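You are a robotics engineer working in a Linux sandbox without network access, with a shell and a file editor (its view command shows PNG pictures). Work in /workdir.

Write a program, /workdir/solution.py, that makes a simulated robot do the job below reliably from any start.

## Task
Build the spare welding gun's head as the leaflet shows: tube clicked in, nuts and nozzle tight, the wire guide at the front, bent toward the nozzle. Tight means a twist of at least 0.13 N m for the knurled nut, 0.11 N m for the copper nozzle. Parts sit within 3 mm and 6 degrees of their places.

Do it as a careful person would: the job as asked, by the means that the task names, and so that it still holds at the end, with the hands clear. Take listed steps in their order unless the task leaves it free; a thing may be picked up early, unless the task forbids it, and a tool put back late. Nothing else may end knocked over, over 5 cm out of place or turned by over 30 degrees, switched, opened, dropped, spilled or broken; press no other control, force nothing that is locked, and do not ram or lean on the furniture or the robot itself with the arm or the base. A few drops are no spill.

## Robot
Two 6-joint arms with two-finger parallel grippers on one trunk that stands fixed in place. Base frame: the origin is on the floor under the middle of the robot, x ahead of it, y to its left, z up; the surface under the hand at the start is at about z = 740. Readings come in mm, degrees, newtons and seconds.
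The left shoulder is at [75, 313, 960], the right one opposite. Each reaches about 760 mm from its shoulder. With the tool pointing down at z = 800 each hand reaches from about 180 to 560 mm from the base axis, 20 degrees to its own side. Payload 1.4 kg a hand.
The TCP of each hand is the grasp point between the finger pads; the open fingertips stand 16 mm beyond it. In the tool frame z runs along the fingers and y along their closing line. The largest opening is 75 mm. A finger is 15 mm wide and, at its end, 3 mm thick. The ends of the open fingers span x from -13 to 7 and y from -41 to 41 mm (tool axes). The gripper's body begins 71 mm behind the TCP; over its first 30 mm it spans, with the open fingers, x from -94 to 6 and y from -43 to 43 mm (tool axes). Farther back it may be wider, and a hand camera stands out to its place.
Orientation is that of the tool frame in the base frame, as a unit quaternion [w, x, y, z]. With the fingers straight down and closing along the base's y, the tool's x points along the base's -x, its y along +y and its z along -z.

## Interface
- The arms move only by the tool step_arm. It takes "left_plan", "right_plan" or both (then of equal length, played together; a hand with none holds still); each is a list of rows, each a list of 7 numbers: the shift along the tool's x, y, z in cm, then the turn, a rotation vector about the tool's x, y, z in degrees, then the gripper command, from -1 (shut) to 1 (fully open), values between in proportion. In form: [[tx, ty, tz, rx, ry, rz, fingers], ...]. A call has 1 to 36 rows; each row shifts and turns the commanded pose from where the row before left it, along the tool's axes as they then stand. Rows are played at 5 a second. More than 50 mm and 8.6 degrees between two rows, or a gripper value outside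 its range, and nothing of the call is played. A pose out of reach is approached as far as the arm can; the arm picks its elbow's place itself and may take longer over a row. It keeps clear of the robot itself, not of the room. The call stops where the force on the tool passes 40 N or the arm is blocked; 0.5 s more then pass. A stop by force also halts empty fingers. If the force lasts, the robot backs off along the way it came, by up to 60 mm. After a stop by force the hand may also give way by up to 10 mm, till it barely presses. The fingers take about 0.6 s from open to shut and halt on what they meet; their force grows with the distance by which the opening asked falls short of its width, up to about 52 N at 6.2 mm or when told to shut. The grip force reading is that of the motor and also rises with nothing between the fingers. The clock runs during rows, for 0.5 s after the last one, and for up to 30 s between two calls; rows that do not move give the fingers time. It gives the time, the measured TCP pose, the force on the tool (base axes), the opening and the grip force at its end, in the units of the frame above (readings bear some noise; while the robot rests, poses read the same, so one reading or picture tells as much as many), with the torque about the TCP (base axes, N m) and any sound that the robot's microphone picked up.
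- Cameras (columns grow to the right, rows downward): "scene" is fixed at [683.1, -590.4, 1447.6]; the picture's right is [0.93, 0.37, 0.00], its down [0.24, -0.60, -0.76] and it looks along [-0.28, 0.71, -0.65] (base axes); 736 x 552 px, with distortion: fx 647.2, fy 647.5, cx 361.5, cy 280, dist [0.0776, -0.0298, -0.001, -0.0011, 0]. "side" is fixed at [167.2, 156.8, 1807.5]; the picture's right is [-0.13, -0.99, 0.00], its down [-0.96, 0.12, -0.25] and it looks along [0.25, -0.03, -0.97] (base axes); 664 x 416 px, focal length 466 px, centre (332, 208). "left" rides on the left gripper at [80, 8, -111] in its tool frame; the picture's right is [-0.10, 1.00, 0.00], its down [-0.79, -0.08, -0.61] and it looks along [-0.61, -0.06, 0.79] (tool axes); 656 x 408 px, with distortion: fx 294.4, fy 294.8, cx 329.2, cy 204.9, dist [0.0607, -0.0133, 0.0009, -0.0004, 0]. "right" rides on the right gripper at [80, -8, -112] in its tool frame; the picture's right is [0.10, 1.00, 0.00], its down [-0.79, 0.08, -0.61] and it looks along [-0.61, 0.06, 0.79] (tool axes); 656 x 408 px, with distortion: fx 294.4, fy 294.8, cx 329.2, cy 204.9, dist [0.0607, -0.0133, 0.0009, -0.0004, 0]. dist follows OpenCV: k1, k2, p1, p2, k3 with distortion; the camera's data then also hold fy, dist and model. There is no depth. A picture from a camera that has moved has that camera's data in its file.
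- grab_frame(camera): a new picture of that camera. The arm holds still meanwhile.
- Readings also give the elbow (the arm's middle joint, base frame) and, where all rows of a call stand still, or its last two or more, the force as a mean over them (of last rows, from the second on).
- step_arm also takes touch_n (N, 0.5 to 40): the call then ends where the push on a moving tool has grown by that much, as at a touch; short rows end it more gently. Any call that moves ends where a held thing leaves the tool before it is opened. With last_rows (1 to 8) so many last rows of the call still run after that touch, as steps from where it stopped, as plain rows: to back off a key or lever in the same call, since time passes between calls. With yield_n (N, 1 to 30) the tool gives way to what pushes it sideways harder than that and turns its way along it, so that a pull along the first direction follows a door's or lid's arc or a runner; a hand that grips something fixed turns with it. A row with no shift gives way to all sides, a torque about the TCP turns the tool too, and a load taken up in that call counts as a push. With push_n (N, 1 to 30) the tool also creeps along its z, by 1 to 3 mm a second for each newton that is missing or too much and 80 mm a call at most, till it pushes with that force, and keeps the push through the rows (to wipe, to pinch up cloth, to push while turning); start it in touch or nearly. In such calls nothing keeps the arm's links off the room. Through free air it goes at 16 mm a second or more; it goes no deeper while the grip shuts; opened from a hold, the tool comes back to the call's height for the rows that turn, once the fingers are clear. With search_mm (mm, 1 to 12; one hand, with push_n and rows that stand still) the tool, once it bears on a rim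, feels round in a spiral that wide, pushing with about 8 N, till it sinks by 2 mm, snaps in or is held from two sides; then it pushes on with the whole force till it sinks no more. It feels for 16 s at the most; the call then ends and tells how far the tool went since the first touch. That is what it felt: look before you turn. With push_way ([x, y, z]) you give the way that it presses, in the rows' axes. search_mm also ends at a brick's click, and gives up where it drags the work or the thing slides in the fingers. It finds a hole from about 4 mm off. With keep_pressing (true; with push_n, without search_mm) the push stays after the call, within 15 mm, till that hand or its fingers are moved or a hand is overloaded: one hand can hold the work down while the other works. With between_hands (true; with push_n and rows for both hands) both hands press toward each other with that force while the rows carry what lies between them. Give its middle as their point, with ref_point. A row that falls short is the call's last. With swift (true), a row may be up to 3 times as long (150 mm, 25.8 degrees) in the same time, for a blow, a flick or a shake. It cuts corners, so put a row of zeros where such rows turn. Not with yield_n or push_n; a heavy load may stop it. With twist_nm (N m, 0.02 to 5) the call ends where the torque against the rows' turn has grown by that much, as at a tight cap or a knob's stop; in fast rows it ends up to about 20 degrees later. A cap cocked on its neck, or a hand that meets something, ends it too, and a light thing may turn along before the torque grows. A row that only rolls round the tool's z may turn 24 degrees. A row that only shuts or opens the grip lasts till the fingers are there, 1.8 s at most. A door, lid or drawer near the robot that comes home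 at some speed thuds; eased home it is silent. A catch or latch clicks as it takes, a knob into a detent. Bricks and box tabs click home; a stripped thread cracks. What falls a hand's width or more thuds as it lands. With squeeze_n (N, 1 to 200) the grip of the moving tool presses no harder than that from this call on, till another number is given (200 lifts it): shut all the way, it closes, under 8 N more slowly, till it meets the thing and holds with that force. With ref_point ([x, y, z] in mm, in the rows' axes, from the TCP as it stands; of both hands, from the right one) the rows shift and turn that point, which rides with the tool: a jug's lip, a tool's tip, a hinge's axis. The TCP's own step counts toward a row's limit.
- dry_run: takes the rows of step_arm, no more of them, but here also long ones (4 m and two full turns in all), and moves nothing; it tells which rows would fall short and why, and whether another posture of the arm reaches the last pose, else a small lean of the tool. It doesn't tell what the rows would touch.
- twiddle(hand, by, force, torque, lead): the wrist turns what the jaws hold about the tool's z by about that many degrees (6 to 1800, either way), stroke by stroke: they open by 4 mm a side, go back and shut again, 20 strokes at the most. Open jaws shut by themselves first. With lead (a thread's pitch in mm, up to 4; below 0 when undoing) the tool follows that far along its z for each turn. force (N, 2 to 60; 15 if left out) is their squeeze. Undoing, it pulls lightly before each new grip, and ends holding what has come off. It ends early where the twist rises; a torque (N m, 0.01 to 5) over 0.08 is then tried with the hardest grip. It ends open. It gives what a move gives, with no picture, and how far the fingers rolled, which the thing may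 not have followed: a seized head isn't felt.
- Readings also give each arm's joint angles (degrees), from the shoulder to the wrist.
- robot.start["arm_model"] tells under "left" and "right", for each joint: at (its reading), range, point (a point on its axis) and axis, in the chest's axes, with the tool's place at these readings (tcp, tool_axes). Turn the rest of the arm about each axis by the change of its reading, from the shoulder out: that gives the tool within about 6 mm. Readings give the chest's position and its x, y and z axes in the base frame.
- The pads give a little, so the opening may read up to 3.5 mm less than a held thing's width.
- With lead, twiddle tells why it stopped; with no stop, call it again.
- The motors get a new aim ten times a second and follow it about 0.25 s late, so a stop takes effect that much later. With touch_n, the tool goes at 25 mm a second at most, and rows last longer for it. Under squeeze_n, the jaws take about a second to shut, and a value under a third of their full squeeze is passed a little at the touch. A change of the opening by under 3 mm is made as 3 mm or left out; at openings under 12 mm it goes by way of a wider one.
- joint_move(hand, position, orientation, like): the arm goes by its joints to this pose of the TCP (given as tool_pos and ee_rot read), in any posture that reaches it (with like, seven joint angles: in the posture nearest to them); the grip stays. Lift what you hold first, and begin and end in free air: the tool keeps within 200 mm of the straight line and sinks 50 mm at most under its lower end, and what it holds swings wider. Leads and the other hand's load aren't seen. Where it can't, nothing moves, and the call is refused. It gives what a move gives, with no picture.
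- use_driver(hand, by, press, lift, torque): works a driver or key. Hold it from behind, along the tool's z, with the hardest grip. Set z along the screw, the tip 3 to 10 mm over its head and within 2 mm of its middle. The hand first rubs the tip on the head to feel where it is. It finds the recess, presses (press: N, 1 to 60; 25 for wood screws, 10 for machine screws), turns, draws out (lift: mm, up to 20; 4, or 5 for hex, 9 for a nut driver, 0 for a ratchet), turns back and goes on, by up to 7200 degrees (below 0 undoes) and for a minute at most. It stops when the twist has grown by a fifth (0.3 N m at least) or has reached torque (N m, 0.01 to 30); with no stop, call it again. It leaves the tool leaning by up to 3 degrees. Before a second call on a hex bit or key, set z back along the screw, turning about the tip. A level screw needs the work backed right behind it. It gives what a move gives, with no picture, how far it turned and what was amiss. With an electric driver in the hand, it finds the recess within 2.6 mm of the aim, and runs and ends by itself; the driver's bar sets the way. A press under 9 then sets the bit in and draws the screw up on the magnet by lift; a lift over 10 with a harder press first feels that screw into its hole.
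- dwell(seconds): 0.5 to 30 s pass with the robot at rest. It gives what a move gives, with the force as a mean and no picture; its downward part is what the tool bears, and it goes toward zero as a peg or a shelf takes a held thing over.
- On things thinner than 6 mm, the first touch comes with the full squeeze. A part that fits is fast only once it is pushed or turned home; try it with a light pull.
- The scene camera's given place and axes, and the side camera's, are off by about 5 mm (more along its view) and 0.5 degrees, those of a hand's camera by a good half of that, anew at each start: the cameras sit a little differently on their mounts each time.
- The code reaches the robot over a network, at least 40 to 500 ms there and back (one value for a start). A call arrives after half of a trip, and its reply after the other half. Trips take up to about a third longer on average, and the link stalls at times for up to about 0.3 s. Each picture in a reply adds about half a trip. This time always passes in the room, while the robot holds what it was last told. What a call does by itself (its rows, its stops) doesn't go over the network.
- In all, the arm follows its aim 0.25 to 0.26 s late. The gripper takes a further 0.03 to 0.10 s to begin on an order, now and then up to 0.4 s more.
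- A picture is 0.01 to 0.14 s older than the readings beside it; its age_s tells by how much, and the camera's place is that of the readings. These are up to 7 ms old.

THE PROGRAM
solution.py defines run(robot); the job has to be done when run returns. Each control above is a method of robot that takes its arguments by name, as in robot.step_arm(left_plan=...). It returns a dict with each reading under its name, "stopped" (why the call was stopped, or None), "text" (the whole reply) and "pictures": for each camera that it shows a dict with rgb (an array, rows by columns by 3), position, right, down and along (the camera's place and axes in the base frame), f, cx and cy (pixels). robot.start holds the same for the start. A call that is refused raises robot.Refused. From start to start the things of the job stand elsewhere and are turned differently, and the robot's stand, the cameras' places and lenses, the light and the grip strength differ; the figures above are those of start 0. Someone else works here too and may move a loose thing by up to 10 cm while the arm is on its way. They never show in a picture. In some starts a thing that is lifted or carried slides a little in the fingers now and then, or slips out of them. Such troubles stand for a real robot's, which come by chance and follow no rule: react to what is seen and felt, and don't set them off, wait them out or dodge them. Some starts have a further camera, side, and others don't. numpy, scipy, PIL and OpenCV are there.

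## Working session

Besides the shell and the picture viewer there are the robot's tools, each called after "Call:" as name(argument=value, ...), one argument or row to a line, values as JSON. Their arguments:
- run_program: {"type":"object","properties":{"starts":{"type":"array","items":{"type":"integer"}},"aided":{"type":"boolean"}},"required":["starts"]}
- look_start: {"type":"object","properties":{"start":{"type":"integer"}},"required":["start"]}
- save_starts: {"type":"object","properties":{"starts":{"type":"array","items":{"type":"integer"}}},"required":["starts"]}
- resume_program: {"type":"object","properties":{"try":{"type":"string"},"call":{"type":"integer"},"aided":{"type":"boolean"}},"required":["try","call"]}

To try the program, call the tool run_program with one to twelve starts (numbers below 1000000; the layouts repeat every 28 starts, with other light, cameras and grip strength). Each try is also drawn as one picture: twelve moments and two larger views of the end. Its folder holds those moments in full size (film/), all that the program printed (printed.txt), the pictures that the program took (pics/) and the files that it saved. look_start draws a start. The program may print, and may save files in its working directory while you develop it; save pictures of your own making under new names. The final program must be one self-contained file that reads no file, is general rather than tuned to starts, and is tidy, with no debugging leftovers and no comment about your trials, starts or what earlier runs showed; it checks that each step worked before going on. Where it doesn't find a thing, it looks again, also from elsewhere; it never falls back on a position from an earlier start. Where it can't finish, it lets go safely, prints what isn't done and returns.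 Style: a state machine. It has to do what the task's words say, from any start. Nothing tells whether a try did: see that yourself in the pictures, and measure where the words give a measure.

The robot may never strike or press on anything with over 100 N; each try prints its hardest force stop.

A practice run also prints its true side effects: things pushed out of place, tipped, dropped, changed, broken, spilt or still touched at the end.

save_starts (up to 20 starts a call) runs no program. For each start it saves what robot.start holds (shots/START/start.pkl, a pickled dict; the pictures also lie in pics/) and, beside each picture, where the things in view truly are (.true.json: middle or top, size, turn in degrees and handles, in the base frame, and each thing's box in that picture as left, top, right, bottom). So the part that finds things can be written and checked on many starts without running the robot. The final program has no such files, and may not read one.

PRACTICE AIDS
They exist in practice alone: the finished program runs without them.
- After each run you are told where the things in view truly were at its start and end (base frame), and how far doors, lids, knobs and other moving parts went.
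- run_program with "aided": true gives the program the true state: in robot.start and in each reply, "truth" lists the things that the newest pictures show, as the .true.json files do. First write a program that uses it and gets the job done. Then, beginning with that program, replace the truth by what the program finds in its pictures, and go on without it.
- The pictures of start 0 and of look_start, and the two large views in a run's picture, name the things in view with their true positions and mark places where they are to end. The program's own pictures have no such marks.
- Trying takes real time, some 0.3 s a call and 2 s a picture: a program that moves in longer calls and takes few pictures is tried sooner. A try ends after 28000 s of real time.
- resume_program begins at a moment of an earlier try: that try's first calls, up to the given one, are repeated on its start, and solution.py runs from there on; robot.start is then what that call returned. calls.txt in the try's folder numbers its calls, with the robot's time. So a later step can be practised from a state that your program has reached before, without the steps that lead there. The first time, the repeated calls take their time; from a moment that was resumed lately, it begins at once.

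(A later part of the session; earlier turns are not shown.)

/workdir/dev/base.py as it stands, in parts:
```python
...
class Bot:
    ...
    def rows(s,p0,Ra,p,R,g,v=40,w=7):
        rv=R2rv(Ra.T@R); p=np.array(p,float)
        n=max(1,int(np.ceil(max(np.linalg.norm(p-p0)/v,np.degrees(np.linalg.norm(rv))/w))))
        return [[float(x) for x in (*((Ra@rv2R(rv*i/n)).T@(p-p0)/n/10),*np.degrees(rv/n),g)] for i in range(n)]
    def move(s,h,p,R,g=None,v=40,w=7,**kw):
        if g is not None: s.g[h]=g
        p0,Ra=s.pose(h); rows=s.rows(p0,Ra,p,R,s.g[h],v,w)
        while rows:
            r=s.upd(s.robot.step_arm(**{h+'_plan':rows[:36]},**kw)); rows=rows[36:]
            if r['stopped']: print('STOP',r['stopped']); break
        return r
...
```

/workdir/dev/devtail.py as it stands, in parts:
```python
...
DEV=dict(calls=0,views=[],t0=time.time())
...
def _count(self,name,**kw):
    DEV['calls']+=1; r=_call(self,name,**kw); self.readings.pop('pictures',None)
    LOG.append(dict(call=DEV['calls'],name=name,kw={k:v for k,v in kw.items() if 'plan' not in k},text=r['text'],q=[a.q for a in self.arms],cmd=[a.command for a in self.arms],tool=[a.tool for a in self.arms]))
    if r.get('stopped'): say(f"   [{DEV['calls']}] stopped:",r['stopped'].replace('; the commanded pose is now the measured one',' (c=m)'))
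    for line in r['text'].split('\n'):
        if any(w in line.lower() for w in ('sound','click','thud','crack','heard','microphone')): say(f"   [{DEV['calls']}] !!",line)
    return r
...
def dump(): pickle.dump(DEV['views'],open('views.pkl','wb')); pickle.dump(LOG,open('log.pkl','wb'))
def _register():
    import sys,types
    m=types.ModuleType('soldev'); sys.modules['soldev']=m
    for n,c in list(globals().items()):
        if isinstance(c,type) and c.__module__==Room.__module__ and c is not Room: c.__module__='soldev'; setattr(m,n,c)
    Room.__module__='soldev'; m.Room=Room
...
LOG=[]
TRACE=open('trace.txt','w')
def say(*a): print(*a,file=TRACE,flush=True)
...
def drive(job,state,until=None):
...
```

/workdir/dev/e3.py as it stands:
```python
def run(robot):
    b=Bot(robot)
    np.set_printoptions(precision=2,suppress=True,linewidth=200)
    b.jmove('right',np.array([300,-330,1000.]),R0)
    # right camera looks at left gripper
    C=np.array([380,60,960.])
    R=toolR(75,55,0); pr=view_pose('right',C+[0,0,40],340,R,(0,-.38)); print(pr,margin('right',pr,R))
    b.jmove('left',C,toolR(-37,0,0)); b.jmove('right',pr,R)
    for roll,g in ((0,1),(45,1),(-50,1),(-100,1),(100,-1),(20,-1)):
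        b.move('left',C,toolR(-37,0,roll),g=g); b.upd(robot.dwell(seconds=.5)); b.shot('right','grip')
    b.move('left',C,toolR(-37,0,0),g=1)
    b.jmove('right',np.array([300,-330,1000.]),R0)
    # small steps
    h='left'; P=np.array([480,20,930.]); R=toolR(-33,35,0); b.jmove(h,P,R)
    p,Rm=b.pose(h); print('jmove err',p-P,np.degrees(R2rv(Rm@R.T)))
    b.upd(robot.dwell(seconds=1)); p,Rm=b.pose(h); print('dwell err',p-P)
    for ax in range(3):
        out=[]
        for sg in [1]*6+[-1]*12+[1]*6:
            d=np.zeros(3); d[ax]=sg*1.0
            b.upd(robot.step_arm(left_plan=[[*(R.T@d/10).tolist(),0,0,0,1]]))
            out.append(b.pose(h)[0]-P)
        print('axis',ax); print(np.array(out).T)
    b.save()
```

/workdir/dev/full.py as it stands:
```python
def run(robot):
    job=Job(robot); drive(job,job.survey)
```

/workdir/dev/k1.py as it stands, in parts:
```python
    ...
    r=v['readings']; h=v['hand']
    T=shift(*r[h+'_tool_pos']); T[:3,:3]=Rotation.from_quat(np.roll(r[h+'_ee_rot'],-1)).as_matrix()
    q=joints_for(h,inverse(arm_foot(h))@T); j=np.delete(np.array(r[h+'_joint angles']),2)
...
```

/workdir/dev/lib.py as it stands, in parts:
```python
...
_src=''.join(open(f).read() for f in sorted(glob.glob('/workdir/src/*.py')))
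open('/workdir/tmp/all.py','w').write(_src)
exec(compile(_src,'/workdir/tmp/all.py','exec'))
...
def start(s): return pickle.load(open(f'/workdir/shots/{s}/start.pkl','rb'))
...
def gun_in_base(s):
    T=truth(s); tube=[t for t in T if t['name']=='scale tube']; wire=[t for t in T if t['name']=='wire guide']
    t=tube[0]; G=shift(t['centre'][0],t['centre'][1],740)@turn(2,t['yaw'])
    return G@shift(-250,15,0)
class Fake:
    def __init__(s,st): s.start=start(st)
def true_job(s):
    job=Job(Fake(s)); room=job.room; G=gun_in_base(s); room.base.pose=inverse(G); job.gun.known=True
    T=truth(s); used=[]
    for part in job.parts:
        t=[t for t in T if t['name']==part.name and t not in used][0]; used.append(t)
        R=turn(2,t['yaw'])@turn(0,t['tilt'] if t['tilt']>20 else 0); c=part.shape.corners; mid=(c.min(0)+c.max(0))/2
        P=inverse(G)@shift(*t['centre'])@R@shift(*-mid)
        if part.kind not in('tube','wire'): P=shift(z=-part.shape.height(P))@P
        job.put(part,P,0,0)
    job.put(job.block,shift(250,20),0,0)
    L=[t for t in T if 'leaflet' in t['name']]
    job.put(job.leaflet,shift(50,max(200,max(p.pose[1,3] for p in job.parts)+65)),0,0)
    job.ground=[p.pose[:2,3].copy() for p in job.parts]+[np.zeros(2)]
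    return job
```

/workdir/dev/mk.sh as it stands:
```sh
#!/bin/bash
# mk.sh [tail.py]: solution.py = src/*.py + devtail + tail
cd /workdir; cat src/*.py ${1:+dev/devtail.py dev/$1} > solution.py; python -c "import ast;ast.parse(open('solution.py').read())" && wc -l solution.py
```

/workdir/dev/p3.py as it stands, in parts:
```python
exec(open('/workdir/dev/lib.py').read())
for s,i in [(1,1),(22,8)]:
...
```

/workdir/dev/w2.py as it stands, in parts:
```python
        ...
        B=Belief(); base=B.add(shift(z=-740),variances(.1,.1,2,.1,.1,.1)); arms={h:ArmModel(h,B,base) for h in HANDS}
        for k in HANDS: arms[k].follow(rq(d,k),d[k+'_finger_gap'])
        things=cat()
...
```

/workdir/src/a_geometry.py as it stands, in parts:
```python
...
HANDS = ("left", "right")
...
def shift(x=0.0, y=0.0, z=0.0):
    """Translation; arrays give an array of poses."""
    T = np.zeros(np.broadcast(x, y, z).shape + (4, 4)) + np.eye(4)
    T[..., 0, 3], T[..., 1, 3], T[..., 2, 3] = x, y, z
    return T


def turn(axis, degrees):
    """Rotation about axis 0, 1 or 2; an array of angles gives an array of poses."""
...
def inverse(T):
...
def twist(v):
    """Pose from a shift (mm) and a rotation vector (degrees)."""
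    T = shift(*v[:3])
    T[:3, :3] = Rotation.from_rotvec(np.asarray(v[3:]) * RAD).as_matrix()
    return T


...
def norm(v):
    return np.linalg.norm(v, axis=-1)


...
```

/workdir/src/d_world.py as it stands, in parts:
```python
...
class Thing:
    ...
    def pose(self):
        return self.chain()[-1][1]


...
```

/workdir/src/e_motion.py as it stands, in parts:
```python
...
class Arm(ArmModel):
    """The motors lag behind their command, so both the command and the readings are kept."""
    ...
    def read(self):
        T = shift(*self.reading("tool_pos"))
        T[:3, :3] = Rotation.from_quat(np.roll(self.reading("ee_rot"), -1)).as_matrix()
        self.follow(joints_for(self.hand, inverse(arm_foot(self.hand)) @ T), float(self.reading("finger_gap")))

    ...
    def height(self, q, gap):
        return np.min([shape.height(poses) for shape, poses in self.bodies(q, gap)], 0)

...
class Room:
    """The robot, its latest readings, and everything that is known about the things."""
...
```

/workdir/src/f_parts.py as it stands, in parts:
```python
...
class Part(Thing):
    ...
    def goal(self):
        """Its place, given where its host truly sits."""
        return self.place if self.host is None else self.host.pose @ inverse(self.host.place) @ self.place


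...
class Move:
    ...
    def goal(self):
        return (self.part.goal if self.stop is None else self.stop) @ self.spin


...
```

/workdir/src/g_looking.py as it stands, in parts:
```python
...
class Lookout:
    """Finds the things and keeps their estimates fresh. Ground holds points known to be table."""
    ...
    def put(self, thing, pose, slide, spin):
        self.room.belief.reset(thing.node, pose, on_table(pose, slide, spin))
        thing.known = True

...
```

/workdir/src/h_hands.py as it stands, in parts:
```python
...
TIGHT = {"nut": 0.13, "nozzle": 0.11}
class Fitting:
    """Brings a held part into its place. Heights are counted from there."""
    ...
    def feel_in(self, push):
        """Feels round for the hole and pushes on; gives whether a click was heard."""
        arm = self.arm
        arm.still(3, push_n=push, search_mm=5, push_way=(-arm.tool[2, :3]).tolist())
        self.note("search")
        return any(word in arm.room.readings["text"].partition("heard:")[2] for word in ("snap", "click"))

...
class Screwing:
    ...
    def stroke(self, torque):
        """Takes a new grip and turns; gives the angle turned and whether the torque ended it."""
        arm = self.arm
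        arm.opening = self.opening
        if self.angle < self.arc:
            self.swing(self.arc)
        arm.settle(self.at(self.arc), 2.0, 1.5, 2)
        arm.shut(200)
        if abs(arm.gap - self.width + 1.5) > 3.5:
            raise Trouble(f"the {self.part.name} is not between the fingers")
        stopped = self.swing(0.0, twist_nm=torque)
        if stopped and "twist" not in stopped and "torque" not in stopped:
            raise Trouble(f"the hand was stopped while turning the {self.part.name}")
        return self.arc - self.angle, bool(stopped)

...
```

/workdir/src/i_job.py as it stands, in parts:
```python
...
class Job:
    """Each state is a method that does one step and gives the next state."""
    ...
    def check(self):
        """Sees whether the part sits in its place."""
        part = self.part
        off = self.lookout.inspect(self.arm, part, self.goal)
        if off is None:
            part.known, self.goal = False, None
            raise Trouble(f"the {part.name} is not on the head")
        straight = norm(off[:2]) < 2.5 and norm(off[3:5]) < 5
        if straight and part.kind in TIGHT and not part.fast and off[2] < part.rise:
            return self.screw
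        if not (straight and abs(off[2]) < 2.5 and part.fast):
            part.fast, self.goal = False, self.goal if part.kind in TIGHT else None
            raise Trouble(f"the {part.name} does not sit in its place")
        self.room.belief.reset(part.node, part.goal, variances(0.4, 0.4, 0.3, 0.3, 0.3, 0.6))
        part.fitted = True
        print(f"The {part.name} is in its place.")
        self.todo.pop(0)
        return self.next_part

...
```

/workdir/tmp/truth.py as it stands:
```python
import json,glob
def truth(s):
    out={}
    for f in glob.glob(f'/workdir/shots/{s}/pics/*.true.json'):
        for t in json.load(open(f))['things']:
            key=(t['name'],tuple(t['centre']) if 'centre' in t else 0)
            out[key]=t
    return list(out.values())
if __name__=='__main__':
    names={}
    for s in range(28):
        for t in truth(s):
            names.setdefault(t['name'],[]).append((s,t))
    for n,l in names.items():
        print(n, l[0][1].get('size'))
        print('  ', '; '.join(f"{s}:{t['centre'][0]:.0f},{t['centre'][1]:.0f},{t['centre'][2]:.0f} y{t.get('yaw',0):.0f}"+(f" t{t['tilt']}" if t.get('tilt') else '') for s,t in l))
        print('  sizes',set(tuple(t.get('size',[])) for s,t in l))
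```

```bash
cd /workdir; python - <<'EOF'
s=open('dev/lib.py').read()
i=s.index('def true_job')
s=s[:i]+'''def true_job(s,robot=None):
    job=Job(robot or Fake(s)); room=job.room; G=gun_in_base(s); room.base.pose=inverse(G); L=job.lookout; L.gun.known=True
    T=truth(s); used=[]
    for part in L.parts:
        t=[t for t in T if t['name']==part.name and t not in used][0]; used.append(t)
        R=turn(2,t['yaw'])@turn(0,t['tilt'] if t['tilt']>20 else 0); c=part.shape.corners; mid=(c.min(0)+c.max(0))/2
        P=inverse(G)@shift(*t['centre'])@R@shift(*-mid)
        if part.kind not in('tube','wire'): P=shift(z=-part.shape.height(P))@P
        L.put(part,P,0,0); L.ground.append(P[:2,3].copy())
    L.put(L.block,shift(250,20),0,0)
    L.put(L.leaflet,shift(50,max(200,max(p.pose[1,3] for p in L.parts)+65)),0,0)
    return job
'''
open('dev/lib.py','w').write(s)
EOF
cat > dev/mock.py <<'EOF'
exec(open('/workdir/dev/lib.py').read())
os.chdir('/workdir/tmp'); exec(open('/workdir/dev/devtail.py').read().replace("open('trace.txt','w')","open(f'trace{sys.argv[1]}.txt','w')").replace('_register()\n\n','\n'))
def checkpoint(*a): pass
def dump(): pass
class Mock:
    class Refused(Exception): pass
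    def __init__(s,st):
        s.start=start(st); s.r={k:v for k,v in s.start.items() if k!='pictures'}; s.T={}; s.t=0; s.turned=0
        for h in HANDS:
            T=shift(*s.r[h+'_tool_pos']); T[:3,:3]=Rotation.from_quat(np.roll(s.r[h+'_ee_rot'],-1)).as_matrix(); s.T[h]=T
    def step_arm(s,**kw):
        h='left' if 'left_plan' in kw else 'right'; rows=np.array(kw[h+'_plan']); T=s.T[h]; stop=None; text=''; job=s.job
        assert 1<=len(rows)<=36 and (norm(rows[:,:3])<=5).all() and (norm(rows[:,3:6])<=8.6).all(), rows
        if 'twist_nm' in kw:
            s.turned+=1
            if s.turned>2: rows=rows[:2]; stop='the torque grew'
        elif job.part.kind not in TIGHT or job.arm.load: s.turned=0
        for r in rows: T=T@twist(r[:6]*[10,10,10,1,1,1])
        if 'search_mm' in kw: T=shift(z=-min(job.part.pose[2,3]-job.part.goal[2,3],20))@T; stop='sank'; text='heard: snap'
        s.T[h]=T; s.t+=len(rows)*.2+.9; gap=(rows[-1,6]+1)/2*75
        if gap<1: gap=(job.move.width if s.state!='screw' else 20)-1
        s.r.update({h+'_tool_pos':T[:3,3],h+'_ee_rot':np.roll(Rotation.from_matrix(T[:3,:3]).as_quat(),1),h+'_finger_gap':gap,'t':s.t,'stopped':stop,'text':text})
        return dict(s.r)
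Room.view=lambda self,arm: DEV['views'].append(dict(fits=[]))
Lookout.refresh=lambda self,v,loose=True: self.parts
Lookout.sight=lambda self,arm: True
def _insp(self,arm,part,goal): part.node.pose=goal; return np.zeros(6)
Lookout.inspect=_insp
Fitting.note=lambda *a: None
Arm.give=lambda self,q: 0*q
for st in map(int,sys.argv[1:]):
    m=Mock(st); job=m.job=true_job(st,m); say('=====',st)
    def until(job,name): m.state=name; return False
    import io,contextlib
    b=io.StringIO()
    with contextlib.redirect_stdout(b): drive(job,job.next_part,until)
    print(st,[l for l in b.getvalue().split('\n') if l and 'is in its place' not in l],flush=True)
EOF
OMP_NUM_THREADS=1 timeout 500 python dev/mock.py 0; grep -v "stroke\|stopped\|^   v\|!!" tmp/trace0.txt | head -120 | cut -c1-150 | grep "^  "
```

```text
  left width 40 open 58 skew 0.0 tilt 20->20 tcp [-3.6 0.0 21.7] FIT at [-234.0 -144.0 -0.1] lean 0
  left width 40 open 58 skew 0.0 tilt 25->25 tcp [8.6 -0.0 19.7] FIT at [-193.0 40.0 -0.1] lean 0
  left width 40 open 58 skew 0.0 tilt 25->25 tcp [7.7 -0.0 19.4] FIT at [-332.0 5.0 -0.2] lean 0
  left width 40 open 58 skew 0.0 tilt 30->30 tcp [-8.7 0.0 19.3] FIT at [-291.0 116.0 -0.1] lean 0
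  left width 40 open 58 skew 0.0 tilt 20->20 tcp [-7.4 0.0 20.4] FIT at [-105.0 -130.0 -0.1] lean 0
  left width 20 open 38 skew 0 tilt 20->20 tcp [3.7 -3.7 23.7] FIT at [-119.0 -50.0 0.0] lean 0
  screwing left arc 120.0 tilt 30 tip 15.8
  left width 20 open 38 skew 0 tilt 25->25 tcp [2.5 2.5 21.8] FIT at [-19.0 -120.0 0.0] lean 0
  screwing left arc 120.0 tilt 30 tip 15.8
  right width 15 open 33 skew 0 tilt 35->35 tcp [1.6 -0.4 48.9] FIT at [250.0 -15.0 7.5] lean 0
  left width 17.7 open 36 skew 0.0 tilt 20->20 tcp [0.0 -22.6 20.4] STAGE [-100.0 -120.0] at [-100.8 51.5 0.0] lean 0
  left width 17.7 open 36 skew 0.0 tilt 20->20 tcp [-0.0 -37.4 20.4] FIT at [-100.0 -120.0 0.0] lean 0
  right width 22 open 40 skew 0 tilt 28->80 tcp [0.0 7.2 6.2] FIT at [328.9 -103.7 14.7] lean 108
  screwing left arc 120.0 tilt 40 tip -9.7
  right width 12.5 open 22 skew 0 tilt 35->35 tcp [-0.0 -7.4 36.0] FIT at [250.0 54.6 8.0] lean 0Traceback (most recent call last):
  File "/workdir/dev/mock.py", line 36, in <module>
    with contextlib.redirect_stdout(b): drive(job,job.next_part,until)
                                        ~~~~~^^^^^^^^^^^^^^^^^^^^^^^^^
  File "<string>", line 84, in drive
  File "/workdir/tmp/all.py", line 1881, in finish
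    arm.park()
    ~~~~~~~~^^
  File "/workdir/tmp/all.py", line 1122, in park
    self.travel(PARKED)
    ~~~~~~~~~~~^^^^^^^^
  File "/workdir/tmp/all.py", line 1117, in travel
    if self.play(self.route(goal)):
       ~~~~~~~~~^^^^^^^^^^^^^^^^^^
  File "/workdir/tmp/all.py", line 1046, in play
    stopped = self.step(rows[first:first + 36], **options)
  File "/workdir/tmp/all.py", line 997, in step
    stopped = self.room.call("step_arm", **{f"{self.hand}_plan": plan}, **options)["stopped"]
              ~~~~~~~~~~~~~~^^^^^^^^^^^^^^^^^^^^^^^^^^^^^^^^^^^^^^^^^^^^^^^^^^^^^^
  File "<string>", line 8, in _count
  File "/workdir/tmp/all.py", line 1142, in call
    reply = getattr(self.robot, name)(**arguments)
  File "/workdir/dev/mock.py", line 17, in step_arm
    elif job.part.kind not in TIGHT or job.arm.load: s.turned=0
         ^^^^^^^^
  File "/workdir/tmp/all.py", line 1714, in part
    return self.todo[0]
           ~~~~~~~~~^^^
IndexError: list index out of range
```

```bash
cd /workdir; sed -i 's/elif job.part.kind not in TIGHT/elif not job.todo or job.part.kind not in TIGHT/' dev/mock.py; dev/mk.sh full.py
```

```text
1985 solution.py
```

Call:
run_program(
  starts=[0,14],
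  aided=true,
)

```text
start 0: the program ran to its end; ended at 858 s after 491 calls; force stops 0; side effects: none; picture: runs/032_start0/film.png
truly, at the start (base frame, mm): collimator lens middle [354.0, 302.0, 746.0], turned 110.0 degrees; focus lens middle [538.0, 261.0, 746.0], turned 149.0 degrees; seal frame middle [503.0, 400.0, 744.0], turned 180.0 degrees; cover glass middle [614.0, 359.0, 746.0], turned 39.0 degrees; front plate middle [368.0, 173.0, 752.0], turned -41.0 degrees; guide arm middle [563.0, 161.0, 746.0], turned 60.0 degrees; wire guide middle [561.0, -182.0, 800.0], turned -90.0 degrees; knurled nut middle [448.0, 187.0, 750.0], turned -75.0 degrees; knurled nut middle [378.0, 87.0, 750.0], turned 177.0 degrees; scale tube middle [483.0, -182.0, 783.0], turned -90.0 degrees; copper nozzle middle [397.0, -244.0, 749.0], turned 171.0 degrees; blue work t-shirt middle [496.0, -558.0, 777.0], its own corners (two of the hem, then the upper outer ends) [[398.0, -598.0, 742.0], [491.0, -525.0, 743.0], [405.0, -445.0, 741.0], [448.0, -615.0, 741.0]], the middle of its top edge [603.0, -456.0, 742.0], 14% lying open
truly, at the end (base frame, mm): collimator lens middle [498.0, 68.0, 828.0], turned -90.0 degrees; focus lens middle [498.0, 68.0, 840.0], turned 90.0 degrees; seal frame middle [498.0, 68.0, 850.0], turned 90.0 degrees; cover glass middle [498.0, 68.0, 861.0], turned -90.0 degrees; front plate middle [498.0, 68.0, 879.0], turned -90.0 degrees; guide arm middle [563.0, 161.0, 746.0], turned 60.0 degrees; wire guide middle [561.0, -182.0, 800.0], turned -90.0 degrees; knurled nut middle [448.0, 187.0, 750.0], turned -75.0 degrees; knurled nut middle [498.0, 94.0, 889.0], turned 35.0 degrees; scale tube middle [483.0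, -182.0, 783.0], turned -90.0 degrees; copper nozzle middle [397.0, -244.0, 749.0], turned 171.0 degrees; blue work t-shirt middle [496.0, -558.0, 777.0], its own corners (two of the hem, then the upper outer ends) [[398.0, -598.0, 742.0], [491.0, -525.0, 743.0], [405.0, -445.0, 741.0], [448.0, -615.0, 741.0]], the middle of its top edge [603.0, -456.0, 742.0], 14% lying open
The collimator lens is in its place.
[54] Trouble in approach: no clear way for the left arm.
[100] Trouble in fit: the focus lens sticks on its way down.
[156] Trouble in fit: the focus lens sticks on its way down.
The focus lens is in its place.
The seal frame is in its place.
The cover glass is in its place.
The front plate is in its place.
[400] Trouble in screw: the hand was stopped while turning the knurled nut.
[409] Trouble in screw: the knurled nut is not between the fingers.
[421] Trouble in screw: the knurled nut is not between the fingers.
[430] Trouble in screw: the knurled nut is not between the fingers.
[443] Trouble in screw: the knurled nut is not between the fingers.
[461] Trouble in screw: the knurled nut is not between the fingers.
[471] Trouble in screw: the knurled nut is not between the fingers.
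[481] Trouble in screw: the knurled nut is not between the fingers.
[490] Trouble in screw: the knurled nut is not between the fingers.
Not done: knurled nut.
Not done: knurled nut.
Not done: scale tube.
Not done: guide arm.
Not done: copper nozzle.
Not done: wire guide.
end: calls 491 t=857.6 real=1278 todo 6

start 14: the program ran to its end; ended at 975 s after 507 calls; force stops 0; side effects: none; picture: runs/032_start14/film.png
truly, at the start (base frame, mm): collimator lens middle [397.0, -111.0, 746.0], turned -1.0 degrees; focus lens middle [591.0, 60.0, 746.0], turned -155.0 degrees; seal frame middle [619.0, -79.0, 744.0], turned 155.0 degrees; cover glass middle [485.0, 61.0, 746.0], turned -47.0 degrees; front plate middle [525.0, 230.0, 752.0], turned 168.0 degrees; guide arm middle [439.0, -186.0, 746.0], turned -116.0 degrees; wire guide middle [561.0, -332.0, 800.0], turned -90.0 degrees; knurled nut middle [373.0, 48.0, 750.0], turned 120.0 degrees; knurled nut middle [347.0, -61.0, 750.0], turned -91.0 degrees; scale tube middle [483.0, -332.0, 783.0], turned -90.0 degrees; copper nozzle middle [410.0, -246.0, 758.0], turned -96.0 degrees
truly, at the end (base frame, mm): collimator lens middle [498.0, -83.0, 828.0], turned 90.0 degrees; focus lens middle [498.0, -83.0, 840.0], turned -90.0 degrees; seal frame middle [498.0, -82.0, 850.0], turned -90.0 degrees; cover glass middle [498.0, -82.0, 861.0], turned -90.0 degrees; front plate middle [498.0, -83.0, 879.0], turned -90.0 degrees; guide arm middle [439.0, -186.0, 746.0], turned -116.0 degrees; wire guide middle [561.0, -332.0, 800.0], turned -90.0 degrees; knurled nut middle [373.0, 48.0, 750.0], turned 120.0 degrees; knurled nut middle [498.0, -56.0, 889.0], turned -165.0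 degrees; scale tube middle [483.0, -332.0, 783.0], turned -90.0 degrees; copper nozzle middle [410.0, -246.0, 758.0], turned -96.0 degrees; blue work t-shirt middle [496.0, -709.0, 777.0], its own corners (two of the hem, then the upper outer ends) [[397.0, -749.0, 742.0], [490.0, -675.0, 743.0], [405.0, -595.0, 741.0], [448.0, -765.0, 741.0]], the middle of its top edge [603.0, -606.0, 742.0], 14% lying open
The collimator lens is in its place.
[72] Trouble in approach: no clear way for the right arm.
The focus lens is in its place.
The seal frame is in its place.
The cover glass is in its place.
[239] Trouble in fit: the front plate sticks on its way down.
The front plate is in its place.
[374] Trouble in screw: the hand was stopped while turning the knurled nut.
[402] Trouble in screw: the knurled nut is not between the fingers.
[420] Trouble in screw: the knurled nut is not between the fingers.
[436] Trouble in screw: the knurled nut is not between the fingers.
[448] Trouble in screw: the knurled nut is not between the fingers.
[459] Trouble in screw: the knurled nut is not between the fingers.
[472] Trouble in screw: the knurled nut is not between the fingers.
[488] Trouble in screw: the hand was stopped while turning the knurled nut.
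[505] Trouble in screw: the hand was stopped while turning the knurled nut.
Not done: knurled nut.
Not done: knurled nut.
Not done: scale tube.
Not done: guide arm.
Not done: copper nozzle.
Not done: wire guide.
end: calls 507 t=975.0 real=1462 todo 6
```

```bash
cd /workdir; sed -n 1,200p runs/032_start0/trace.txt | cut -c1-190 | awk 'NR<=100'
```

```text
[0] t=0 SURVEY collimator lens
  unknown: []
== checkpoint 0 call 26 t=42.6 real=68
[26] t=43 NEXT_PART collimator lens
[26] t=43 PLAN collimator lens
  left width 40 open 58 skew 0.0 tilt 20->20 tcp [3.6 0.0 21.7] FIT at [-233.8 -143.5 -0.1] lean 0
[26] t=43 APPROACH collimator lens
   v12 coll q0.84 c0.82 n110; focu q0.88 c0.79 n123; seal q0.75 c0.93 n80; guid q0.88 c0.97 n49
[28] t=47 TAKE collimator lens
[36] t=56 FIT collimator lens
  [40] hover  off [-0.0 -0.2 1.5] rot [-0.2 1.2 -0.2] lead [2.6 0.5 2.7] F [2.5 -0.1 1.0] v14 coll q0.78 c0.81 n92 [498.0, 67.0, 896.0] yaw -90.0 tilt 1 z [889.0, 902.0]
  [41] land   off [-1.3 0.3 -4.3] rot [0.2 0.6 0.0] lead [4.2 0.3 1.0] F [0.5 0.5 0.7] 
  [42] down   off [-0.1 0.8 56.2] rot [-1.6 1.2 0.1] lead [5.1 1.5 -3.8] F [0.0 1.3 2.3] 
  [44] down   off [0.3 0.8 56.9] rot [-2.0 -2.4 -0.1] lead [1.5 1.4 -7.6] F [3.8 0.7 6.6] 
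  [46] down   off [0.0 0.6 55.0] rot [-1.8 1.3 0.0] lead [5.0 1.6 -1.2] F [-0.2 1.1 0.4] 
  [47] down   off [-0.1 0.5 46.4] rot [-1.9 1.4 0.0] lead [5.1 1.7 -0.8] F [0.5 1.1 -0.7] 
  [48] down   off [-1.0 0.7 31.9] rot [-0.4 0.9 -0.1] lead [3.8 -0.2 5.1] F [1.3 -0.3 -1.2] 
  [49] down   off [-0.6 0.5 21.3] rot [0.1 0.3 0.1] lead [4.0 -0.3 3.1] F [-0.9 0.2 -0.4] 
  [50] down   off [-0.4 0.4 11.6] rot [0.4 0.3 0.2] lead [4.0 -0.3 1.9] F [0.3 0.3 -0.8] 
  [51] down   off [-0.0 1.0 2.3] rot [0.1 -0.1 0.2] lead [3.9 -1.1 1.0] F [-0.3 0.0 0.4] 
  [52] down   off [0.0 0.9 0.4] rot [0.2 -0.4 0.2] lead [4.0 -1.4 -2.6] F [2.1 0.7 2.0] 
[53] t=86 CHECK collimator lens
  inspect [0.3 -0.2 -0.4 -0.1 -1.0 0.2] v15 coll q0.83 c0.82 n83 [498.0, 68.0, 828.0] yaw -90.0 tilt 0 z [822.0, 834.0]
== checkpoint 1 call 54 t=85.6 real=135
[54] t=86 NEXT_PART focus lens
[54] t=86 PLAN focus lens
  left width 40 open 58 skew 0.0 tilt 20->20 tcp [-7.4 0.0 20.4] FIT at [-192.3 39.7 -0.2] lean 0
[54] t=86 APPROACH focus lens
[54] TROUBLE no clear way for the left arm
[54] t=86 RECOVER focus lens
[56] t=90 PLAN focus lens
  left width 40 open 58 skew 0.0 tilt 20->20 tcp [-7.4 0.0 20.4] FIT at [-192.3 39.7 -0.2] lean 0
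[56] t=90 APPROACH focus lens
   v16 gun q0.77 c0.57 n239; coll q0.81 c0.54 n121; focu q0.89 c0.79 n133; cove q0.83 c0.78 n154; knur q0.79 c0.75 n80; guid q0.86 c0.81 n34
[58] t=96 TAKE focus lens
[64] t=104 FIT focus lens
  [68] hover  off [-0.5 -0.4 -1.0] rot [-0.6 0.5 -0.2] lead [2.6 0.8 4.0] F [5.1 -2.2 -0.1] v18 focu q0.87 c0.81 n121 [498.0, 68.0, 893.0] yaw 90.0 tilt 1 z [886.0, 899.0]
  [70] hover  off [0.1 1.2 2.3] rot [-0.2 0.1 0.0] lead [2.2 -0.1 4.4] F [2.3 -0.2 -0.4] v19 focu q0.86 c0.81 n121 [499.0, 67.0, 897.0] yaw 90.0 tilt 1 z [890.0, 903.0]
  [72] hover  off [-0.5 -0.2 2.5] rot [-0.3 0.2 0.0] lead [2.1 0.0 4.7] F [8.3 -2.8 1.0] v20 focu q0.87 c0.81 n121 [498.0, 68.0, 897.0] yaw 90.0 tilt 1 z [890.0, 903.0]
  [73] land   off [-0.6 -0.6 -6.8] rot [-0.4 0.3 -0.0] lead [2.8 0.6 6.0] F [2.7 -0.6 0.0] 
  [74] down   off [0.0 -0.2 44.0] rot [-1.2 1.2 0.1] lead [4.3 2.4 -3.5] F [3.7 0.3 2.8] 
  [76] down   off [-1.6 0.8 43.8] rot [-0.9 -1.0 -0.1] lead [2.0 1.5 -4.7] F [3.4 -2.0 3.8] 
  [78] down   off [1.7 2.6 52.5] rot [-0.9 0.7 -0.1] lead [2.6 -0.3 -5.9] F [-1.5 1.1 2.9] 
  [80] down   off [2.2 -2.2 52.9] rot [1.5 0.7 0.1] lead [2.2 0.7 -0.7] F [-5.0 2.6 0.0] 
  [82] down   off [3.0 0.6 53.7] rot [-0.8 0.9 0.0] lead [1.0 1.3 1.8] F [3.0 -2.2 1.7] 
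  [83] down   off [3.1 0.6 53.0] rot [-0.3 0.7 0.0] lead [1.1 1.6 -6.1] F [1.1 -1.0 3.3] 
  [85] down   off [-0.2 1.2 53.3] rot [-0.3 -1.1 -0.1] lead [0.9 1.0 -3.8] F [3.7 -1.0 4.6] 
  [87] down   off [2.8 1.6 54.5] rot [-0.8 0.3 0.1] lead [1.5 0.3 0.9] F [3.6 -1.1 1.2] 
  [88] down   off [3.0 2.3 53.1] rot [-0.3 0.0 0.2] lead [1.4 -0.0 -5.3] F [4.0 -0.7 3.6] 
  [90] down   off [1.9 -1.6 53.0] rot [1.0 0.3 0.0] lead [2.4 0.0 -4.1] F [4.7 -1.5 4.1] 
  [92] down   off [2.4 0.9 54.6] rot [-2.3 1.9 -0.1] lead [1.7 0.9 1.8] F [4.0 -1.0 1.1] 
  [93] down   off [3.0 2.2 53.2] rot [-1.6 1.5 -0.0] lead [1.3 0.0 -5.3] F [2.4 -0.5 3.6] 
  [95] down   off [0.5 0.6 53.6] rot [-1.7 -2.6 -0.0] lead [0.2 1.6 -3.3] F [2.4 -1.0 3.9] 
  [97] down   off [3.3 1.2 54.6] rot [-1.9 1.4 -0.1] lead [1.1 0.7 1.8] F [6.5 -2.5 3.1] 
  [98] down   off [2.9 1.6 53.3] rot [-1.4 1.1 -0.0] lead [1.6 0.7 -5.4] F [5.7 -1.6 3.9] 
  [100] down   off [2.4 -2.7 53.0] rot [2.1 1.4 -0.1] lead [1.9 1.0 -1.0] F [4.4 -1.0 3.7] 
[100] TROUBLE the focus lens sticks on its way down
[100] t=159 RECOVER focus lens
[102] t=162 SET_DOWN focus lens
[107] t=170 PLAN focus lens
  left width 40 open 49 skew 0.0 tilt 25->25 tcp [-8.6 0.0 19.7] FIT at [170.0 -90.0 -0.1] lean 0
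[107] t=170 APPROACH focus lens
   v22 focu q0.88 c0.77 n133; copp q0.69 c0.89 n61; wire q0.69 c0.85 n114
[109] t=172 TAKE focus lens
[117] t=181 FIT focus lens
  [121] hover  off [-1.4 1.8 2.3] rot [-0.2 0.1 0.1] lead [1.7 0.4 1.7] F [1.7 -0.5 -1.0] v24 focu q0.87 c0.81 n120 [500.0, 69.0, 897.0] yaw 91.0 tilt 0 z [891.0, 903.0]
  [123] hover  off [-1.5 0.1 0.1] rot [-0.4 0.3 0.2] lead [2.8 0.8 5.2] F [3.1 -1.1 0.8] v25 focu q0.87 c0.81 n120 [498.0, 69.0, 894.0] yaw 91.0 tilt 1 z [888.0, 901.0]
  [125] hover  off [-1.1 -0.0 3.2] rot [-0.3 0.1 -0.1] lead [3.6 0.2 5.0] F [1.5 -0.3 -0.1] v26 focu q0.87 c0.81 n120 [498.0, 69.0, 898.0] yaw 90.0 tilt 0 z [891.0, 904.0]
  [127] hover  off [0.5 -0.1 2.9] rot [-0.2 0.1 -0.1] lead [2.7 0.7 5.8] F [3.0 -0.4 0.5] v27 focu q0.87 c0.81 n120 [498.0, 67.0, 897.0] yaw 90.0 tilt 0 z [891.0, 903.0]
  [129] land   off [-0.1 -0.6 -4.4] rot [0.2 -0.1 -0.0] lead [3.2 1.2 1.6] F [2.4 -1.0 -0.2] 
  [130] down   off [0.3 -0.0 44.9] rot [-1.2 1.6 0.1] lead [4.6 2.4 -1.1] F [1.3 -0.3 0.9] 
  [132] down   off [-1.2 1.2 44.7] rot [-0.8 -1.2 -0.1] lead [2.5 1.4 -2.0] F [2.0 -1.2 1.8] 
  [134] down   off [3.1 3.1 53.6] rot [-0.5 0.7 -0.1] lead [2.0 -0.4 -5.2] F [3.2 -1.1 3.7] 
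  [136] down   off [3.3 -1.6 53.9] rot [1.8 0.9 -0.0] lead [1.7 0.5 -1.1] F [2.6 -1.7 2.8] 
  [138] down   off [3.8 1.1 55.9] rot [-0.5 0.9 0.2] lead [0.9 1.3 2.8] F [-1.6 0.3 -0.1] 
  [139] down   off [4.3 1.3 53.6] rot [-0.3 0.6 0.2] lead [0.7 1.3 -3.4] F [3.8 -1.7 4.3] 
  [141] down   off [1.0 0.8 53.8] rot [-0.3 -0.6 -0.1] lead [0.2 1.7 -0.6] F [6.4 -2.6 4.8] 
  [143] down   off [3.0 1.2 55.2] rot [-0.8 0.5 -0.3] lead [1.9 1.0 3.6] F [-3.5 2.7 -1.1] 
  [144] down   off [3.4 2.0 52.9] rot [-0.3 0.2 -0.2] lead [1.6 0.5 -3.4] F [-2.6 1.7 1.2] 
  [146] down   off [4.2 -0.9 53.6] rot [1.4 0.3 -0.2] lead [0.8 -0.2 -0.3] F [2.6 -1.0 0.8] 
  [148] down   off [4.3 1.4 54.5] rot [-1.7 1.8 -0.1] lead [0.6 1.0 3.6] F [5.4 -1.3 1.6] 
  [149] down   off [4.9 1.3 53.4] rot [-1.2 1.4 -0.1] lead [0.2 1.3 -4.7] F [3.9 -0.5 4.8] 
  [151] down   off [0.1 1.8 54.3] rot [-1.2 -2.3 0.2] lead [1.3 0.9 -3.3] F [2.7 -0.9 3.4] 
  [153] down   off [2.8 1.9 54.8] rot [-2.0 1.7 -0.1] lead [2.1 0.4 4.4] F [1.1 -0.1 0.1] 
  [154] down   off [3.3 2.0 53.8] rot [-1.2 1.3 0.1] lead [1.8 0.7 -4.8] F [2.3 -1.5 3.1] 
  [156] down   off [3.6 -1.7 54.1] rot [2.6 1.5 0.1] lead [1.5 0.6 -0.3] F [-1.3 0.4 1.1] 
[156] TROUBLE the focus lens sticks on its way down
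[156] t=240 RECOVER focus lens
[158] t=242 SET_DOWN focus lens
[163] t=250 PLAN focus lens
  left width 40 open 49 skew 0.0 tilt 25->25 tcp [-8.6 0.0 19.7] FIT at [170.0 -90.0 -0.1] lean 0
[163] t=250 APPROACH focus lens
   v29 focu q0.87 c0.77 n133; copp q0.67 c0.87 n74; wire q0.65 c0.83 n120
[165] t=252 TAKE focus lens
[176] t=262 FIT focus lens
  [180] hover  off [-1.6 2.6 0.1] rot [-0.3 -0.1 0.0] lead [2.0 0.3 4.7] F [1.6 -0.7 -0.7] v31 focu q0.87 c0.81 n120 [501.0, 69.0, 895.0] yaw 90.0 tilt 0 z [888.0, 901.0]
  [182] hover  off [-0.7 0.8 1.9] rot [0.1 -0.2 0.1] lead [2.2 -0.3 5.6] F [7.0 -2.1 1.0] v32 focu q0.87 c0.80 n120 [499.0, 68.0, 896.0] yaw 91.0 tilt 0 z [890.0, 903.0]
  [184] hover  off [0.0 -0.4 4.5] rot [-0.2 -0.1 0.1] lead [2.1 0.5 4.9] F [-4.7 3.1 -2.2] v33 focu q0.87 c0.81 n120 [498.0, 68.0, 899.0] yaw 91.0 tilt 0 z [893.0, 905.0]
  [185] land   off [0.1 -0.8 -5.7] rot [-0.3 -0.1 0.0] lead [2.1 0.9 5.8] F [-6.0 2.8 -1.8] 
  [186] down   off [0.2 -0.2 42.6] rot [-1.7 1.5 0.2] lead [3.8 2.2 -0.3] F [1.3 -0.2 0.3] 
```

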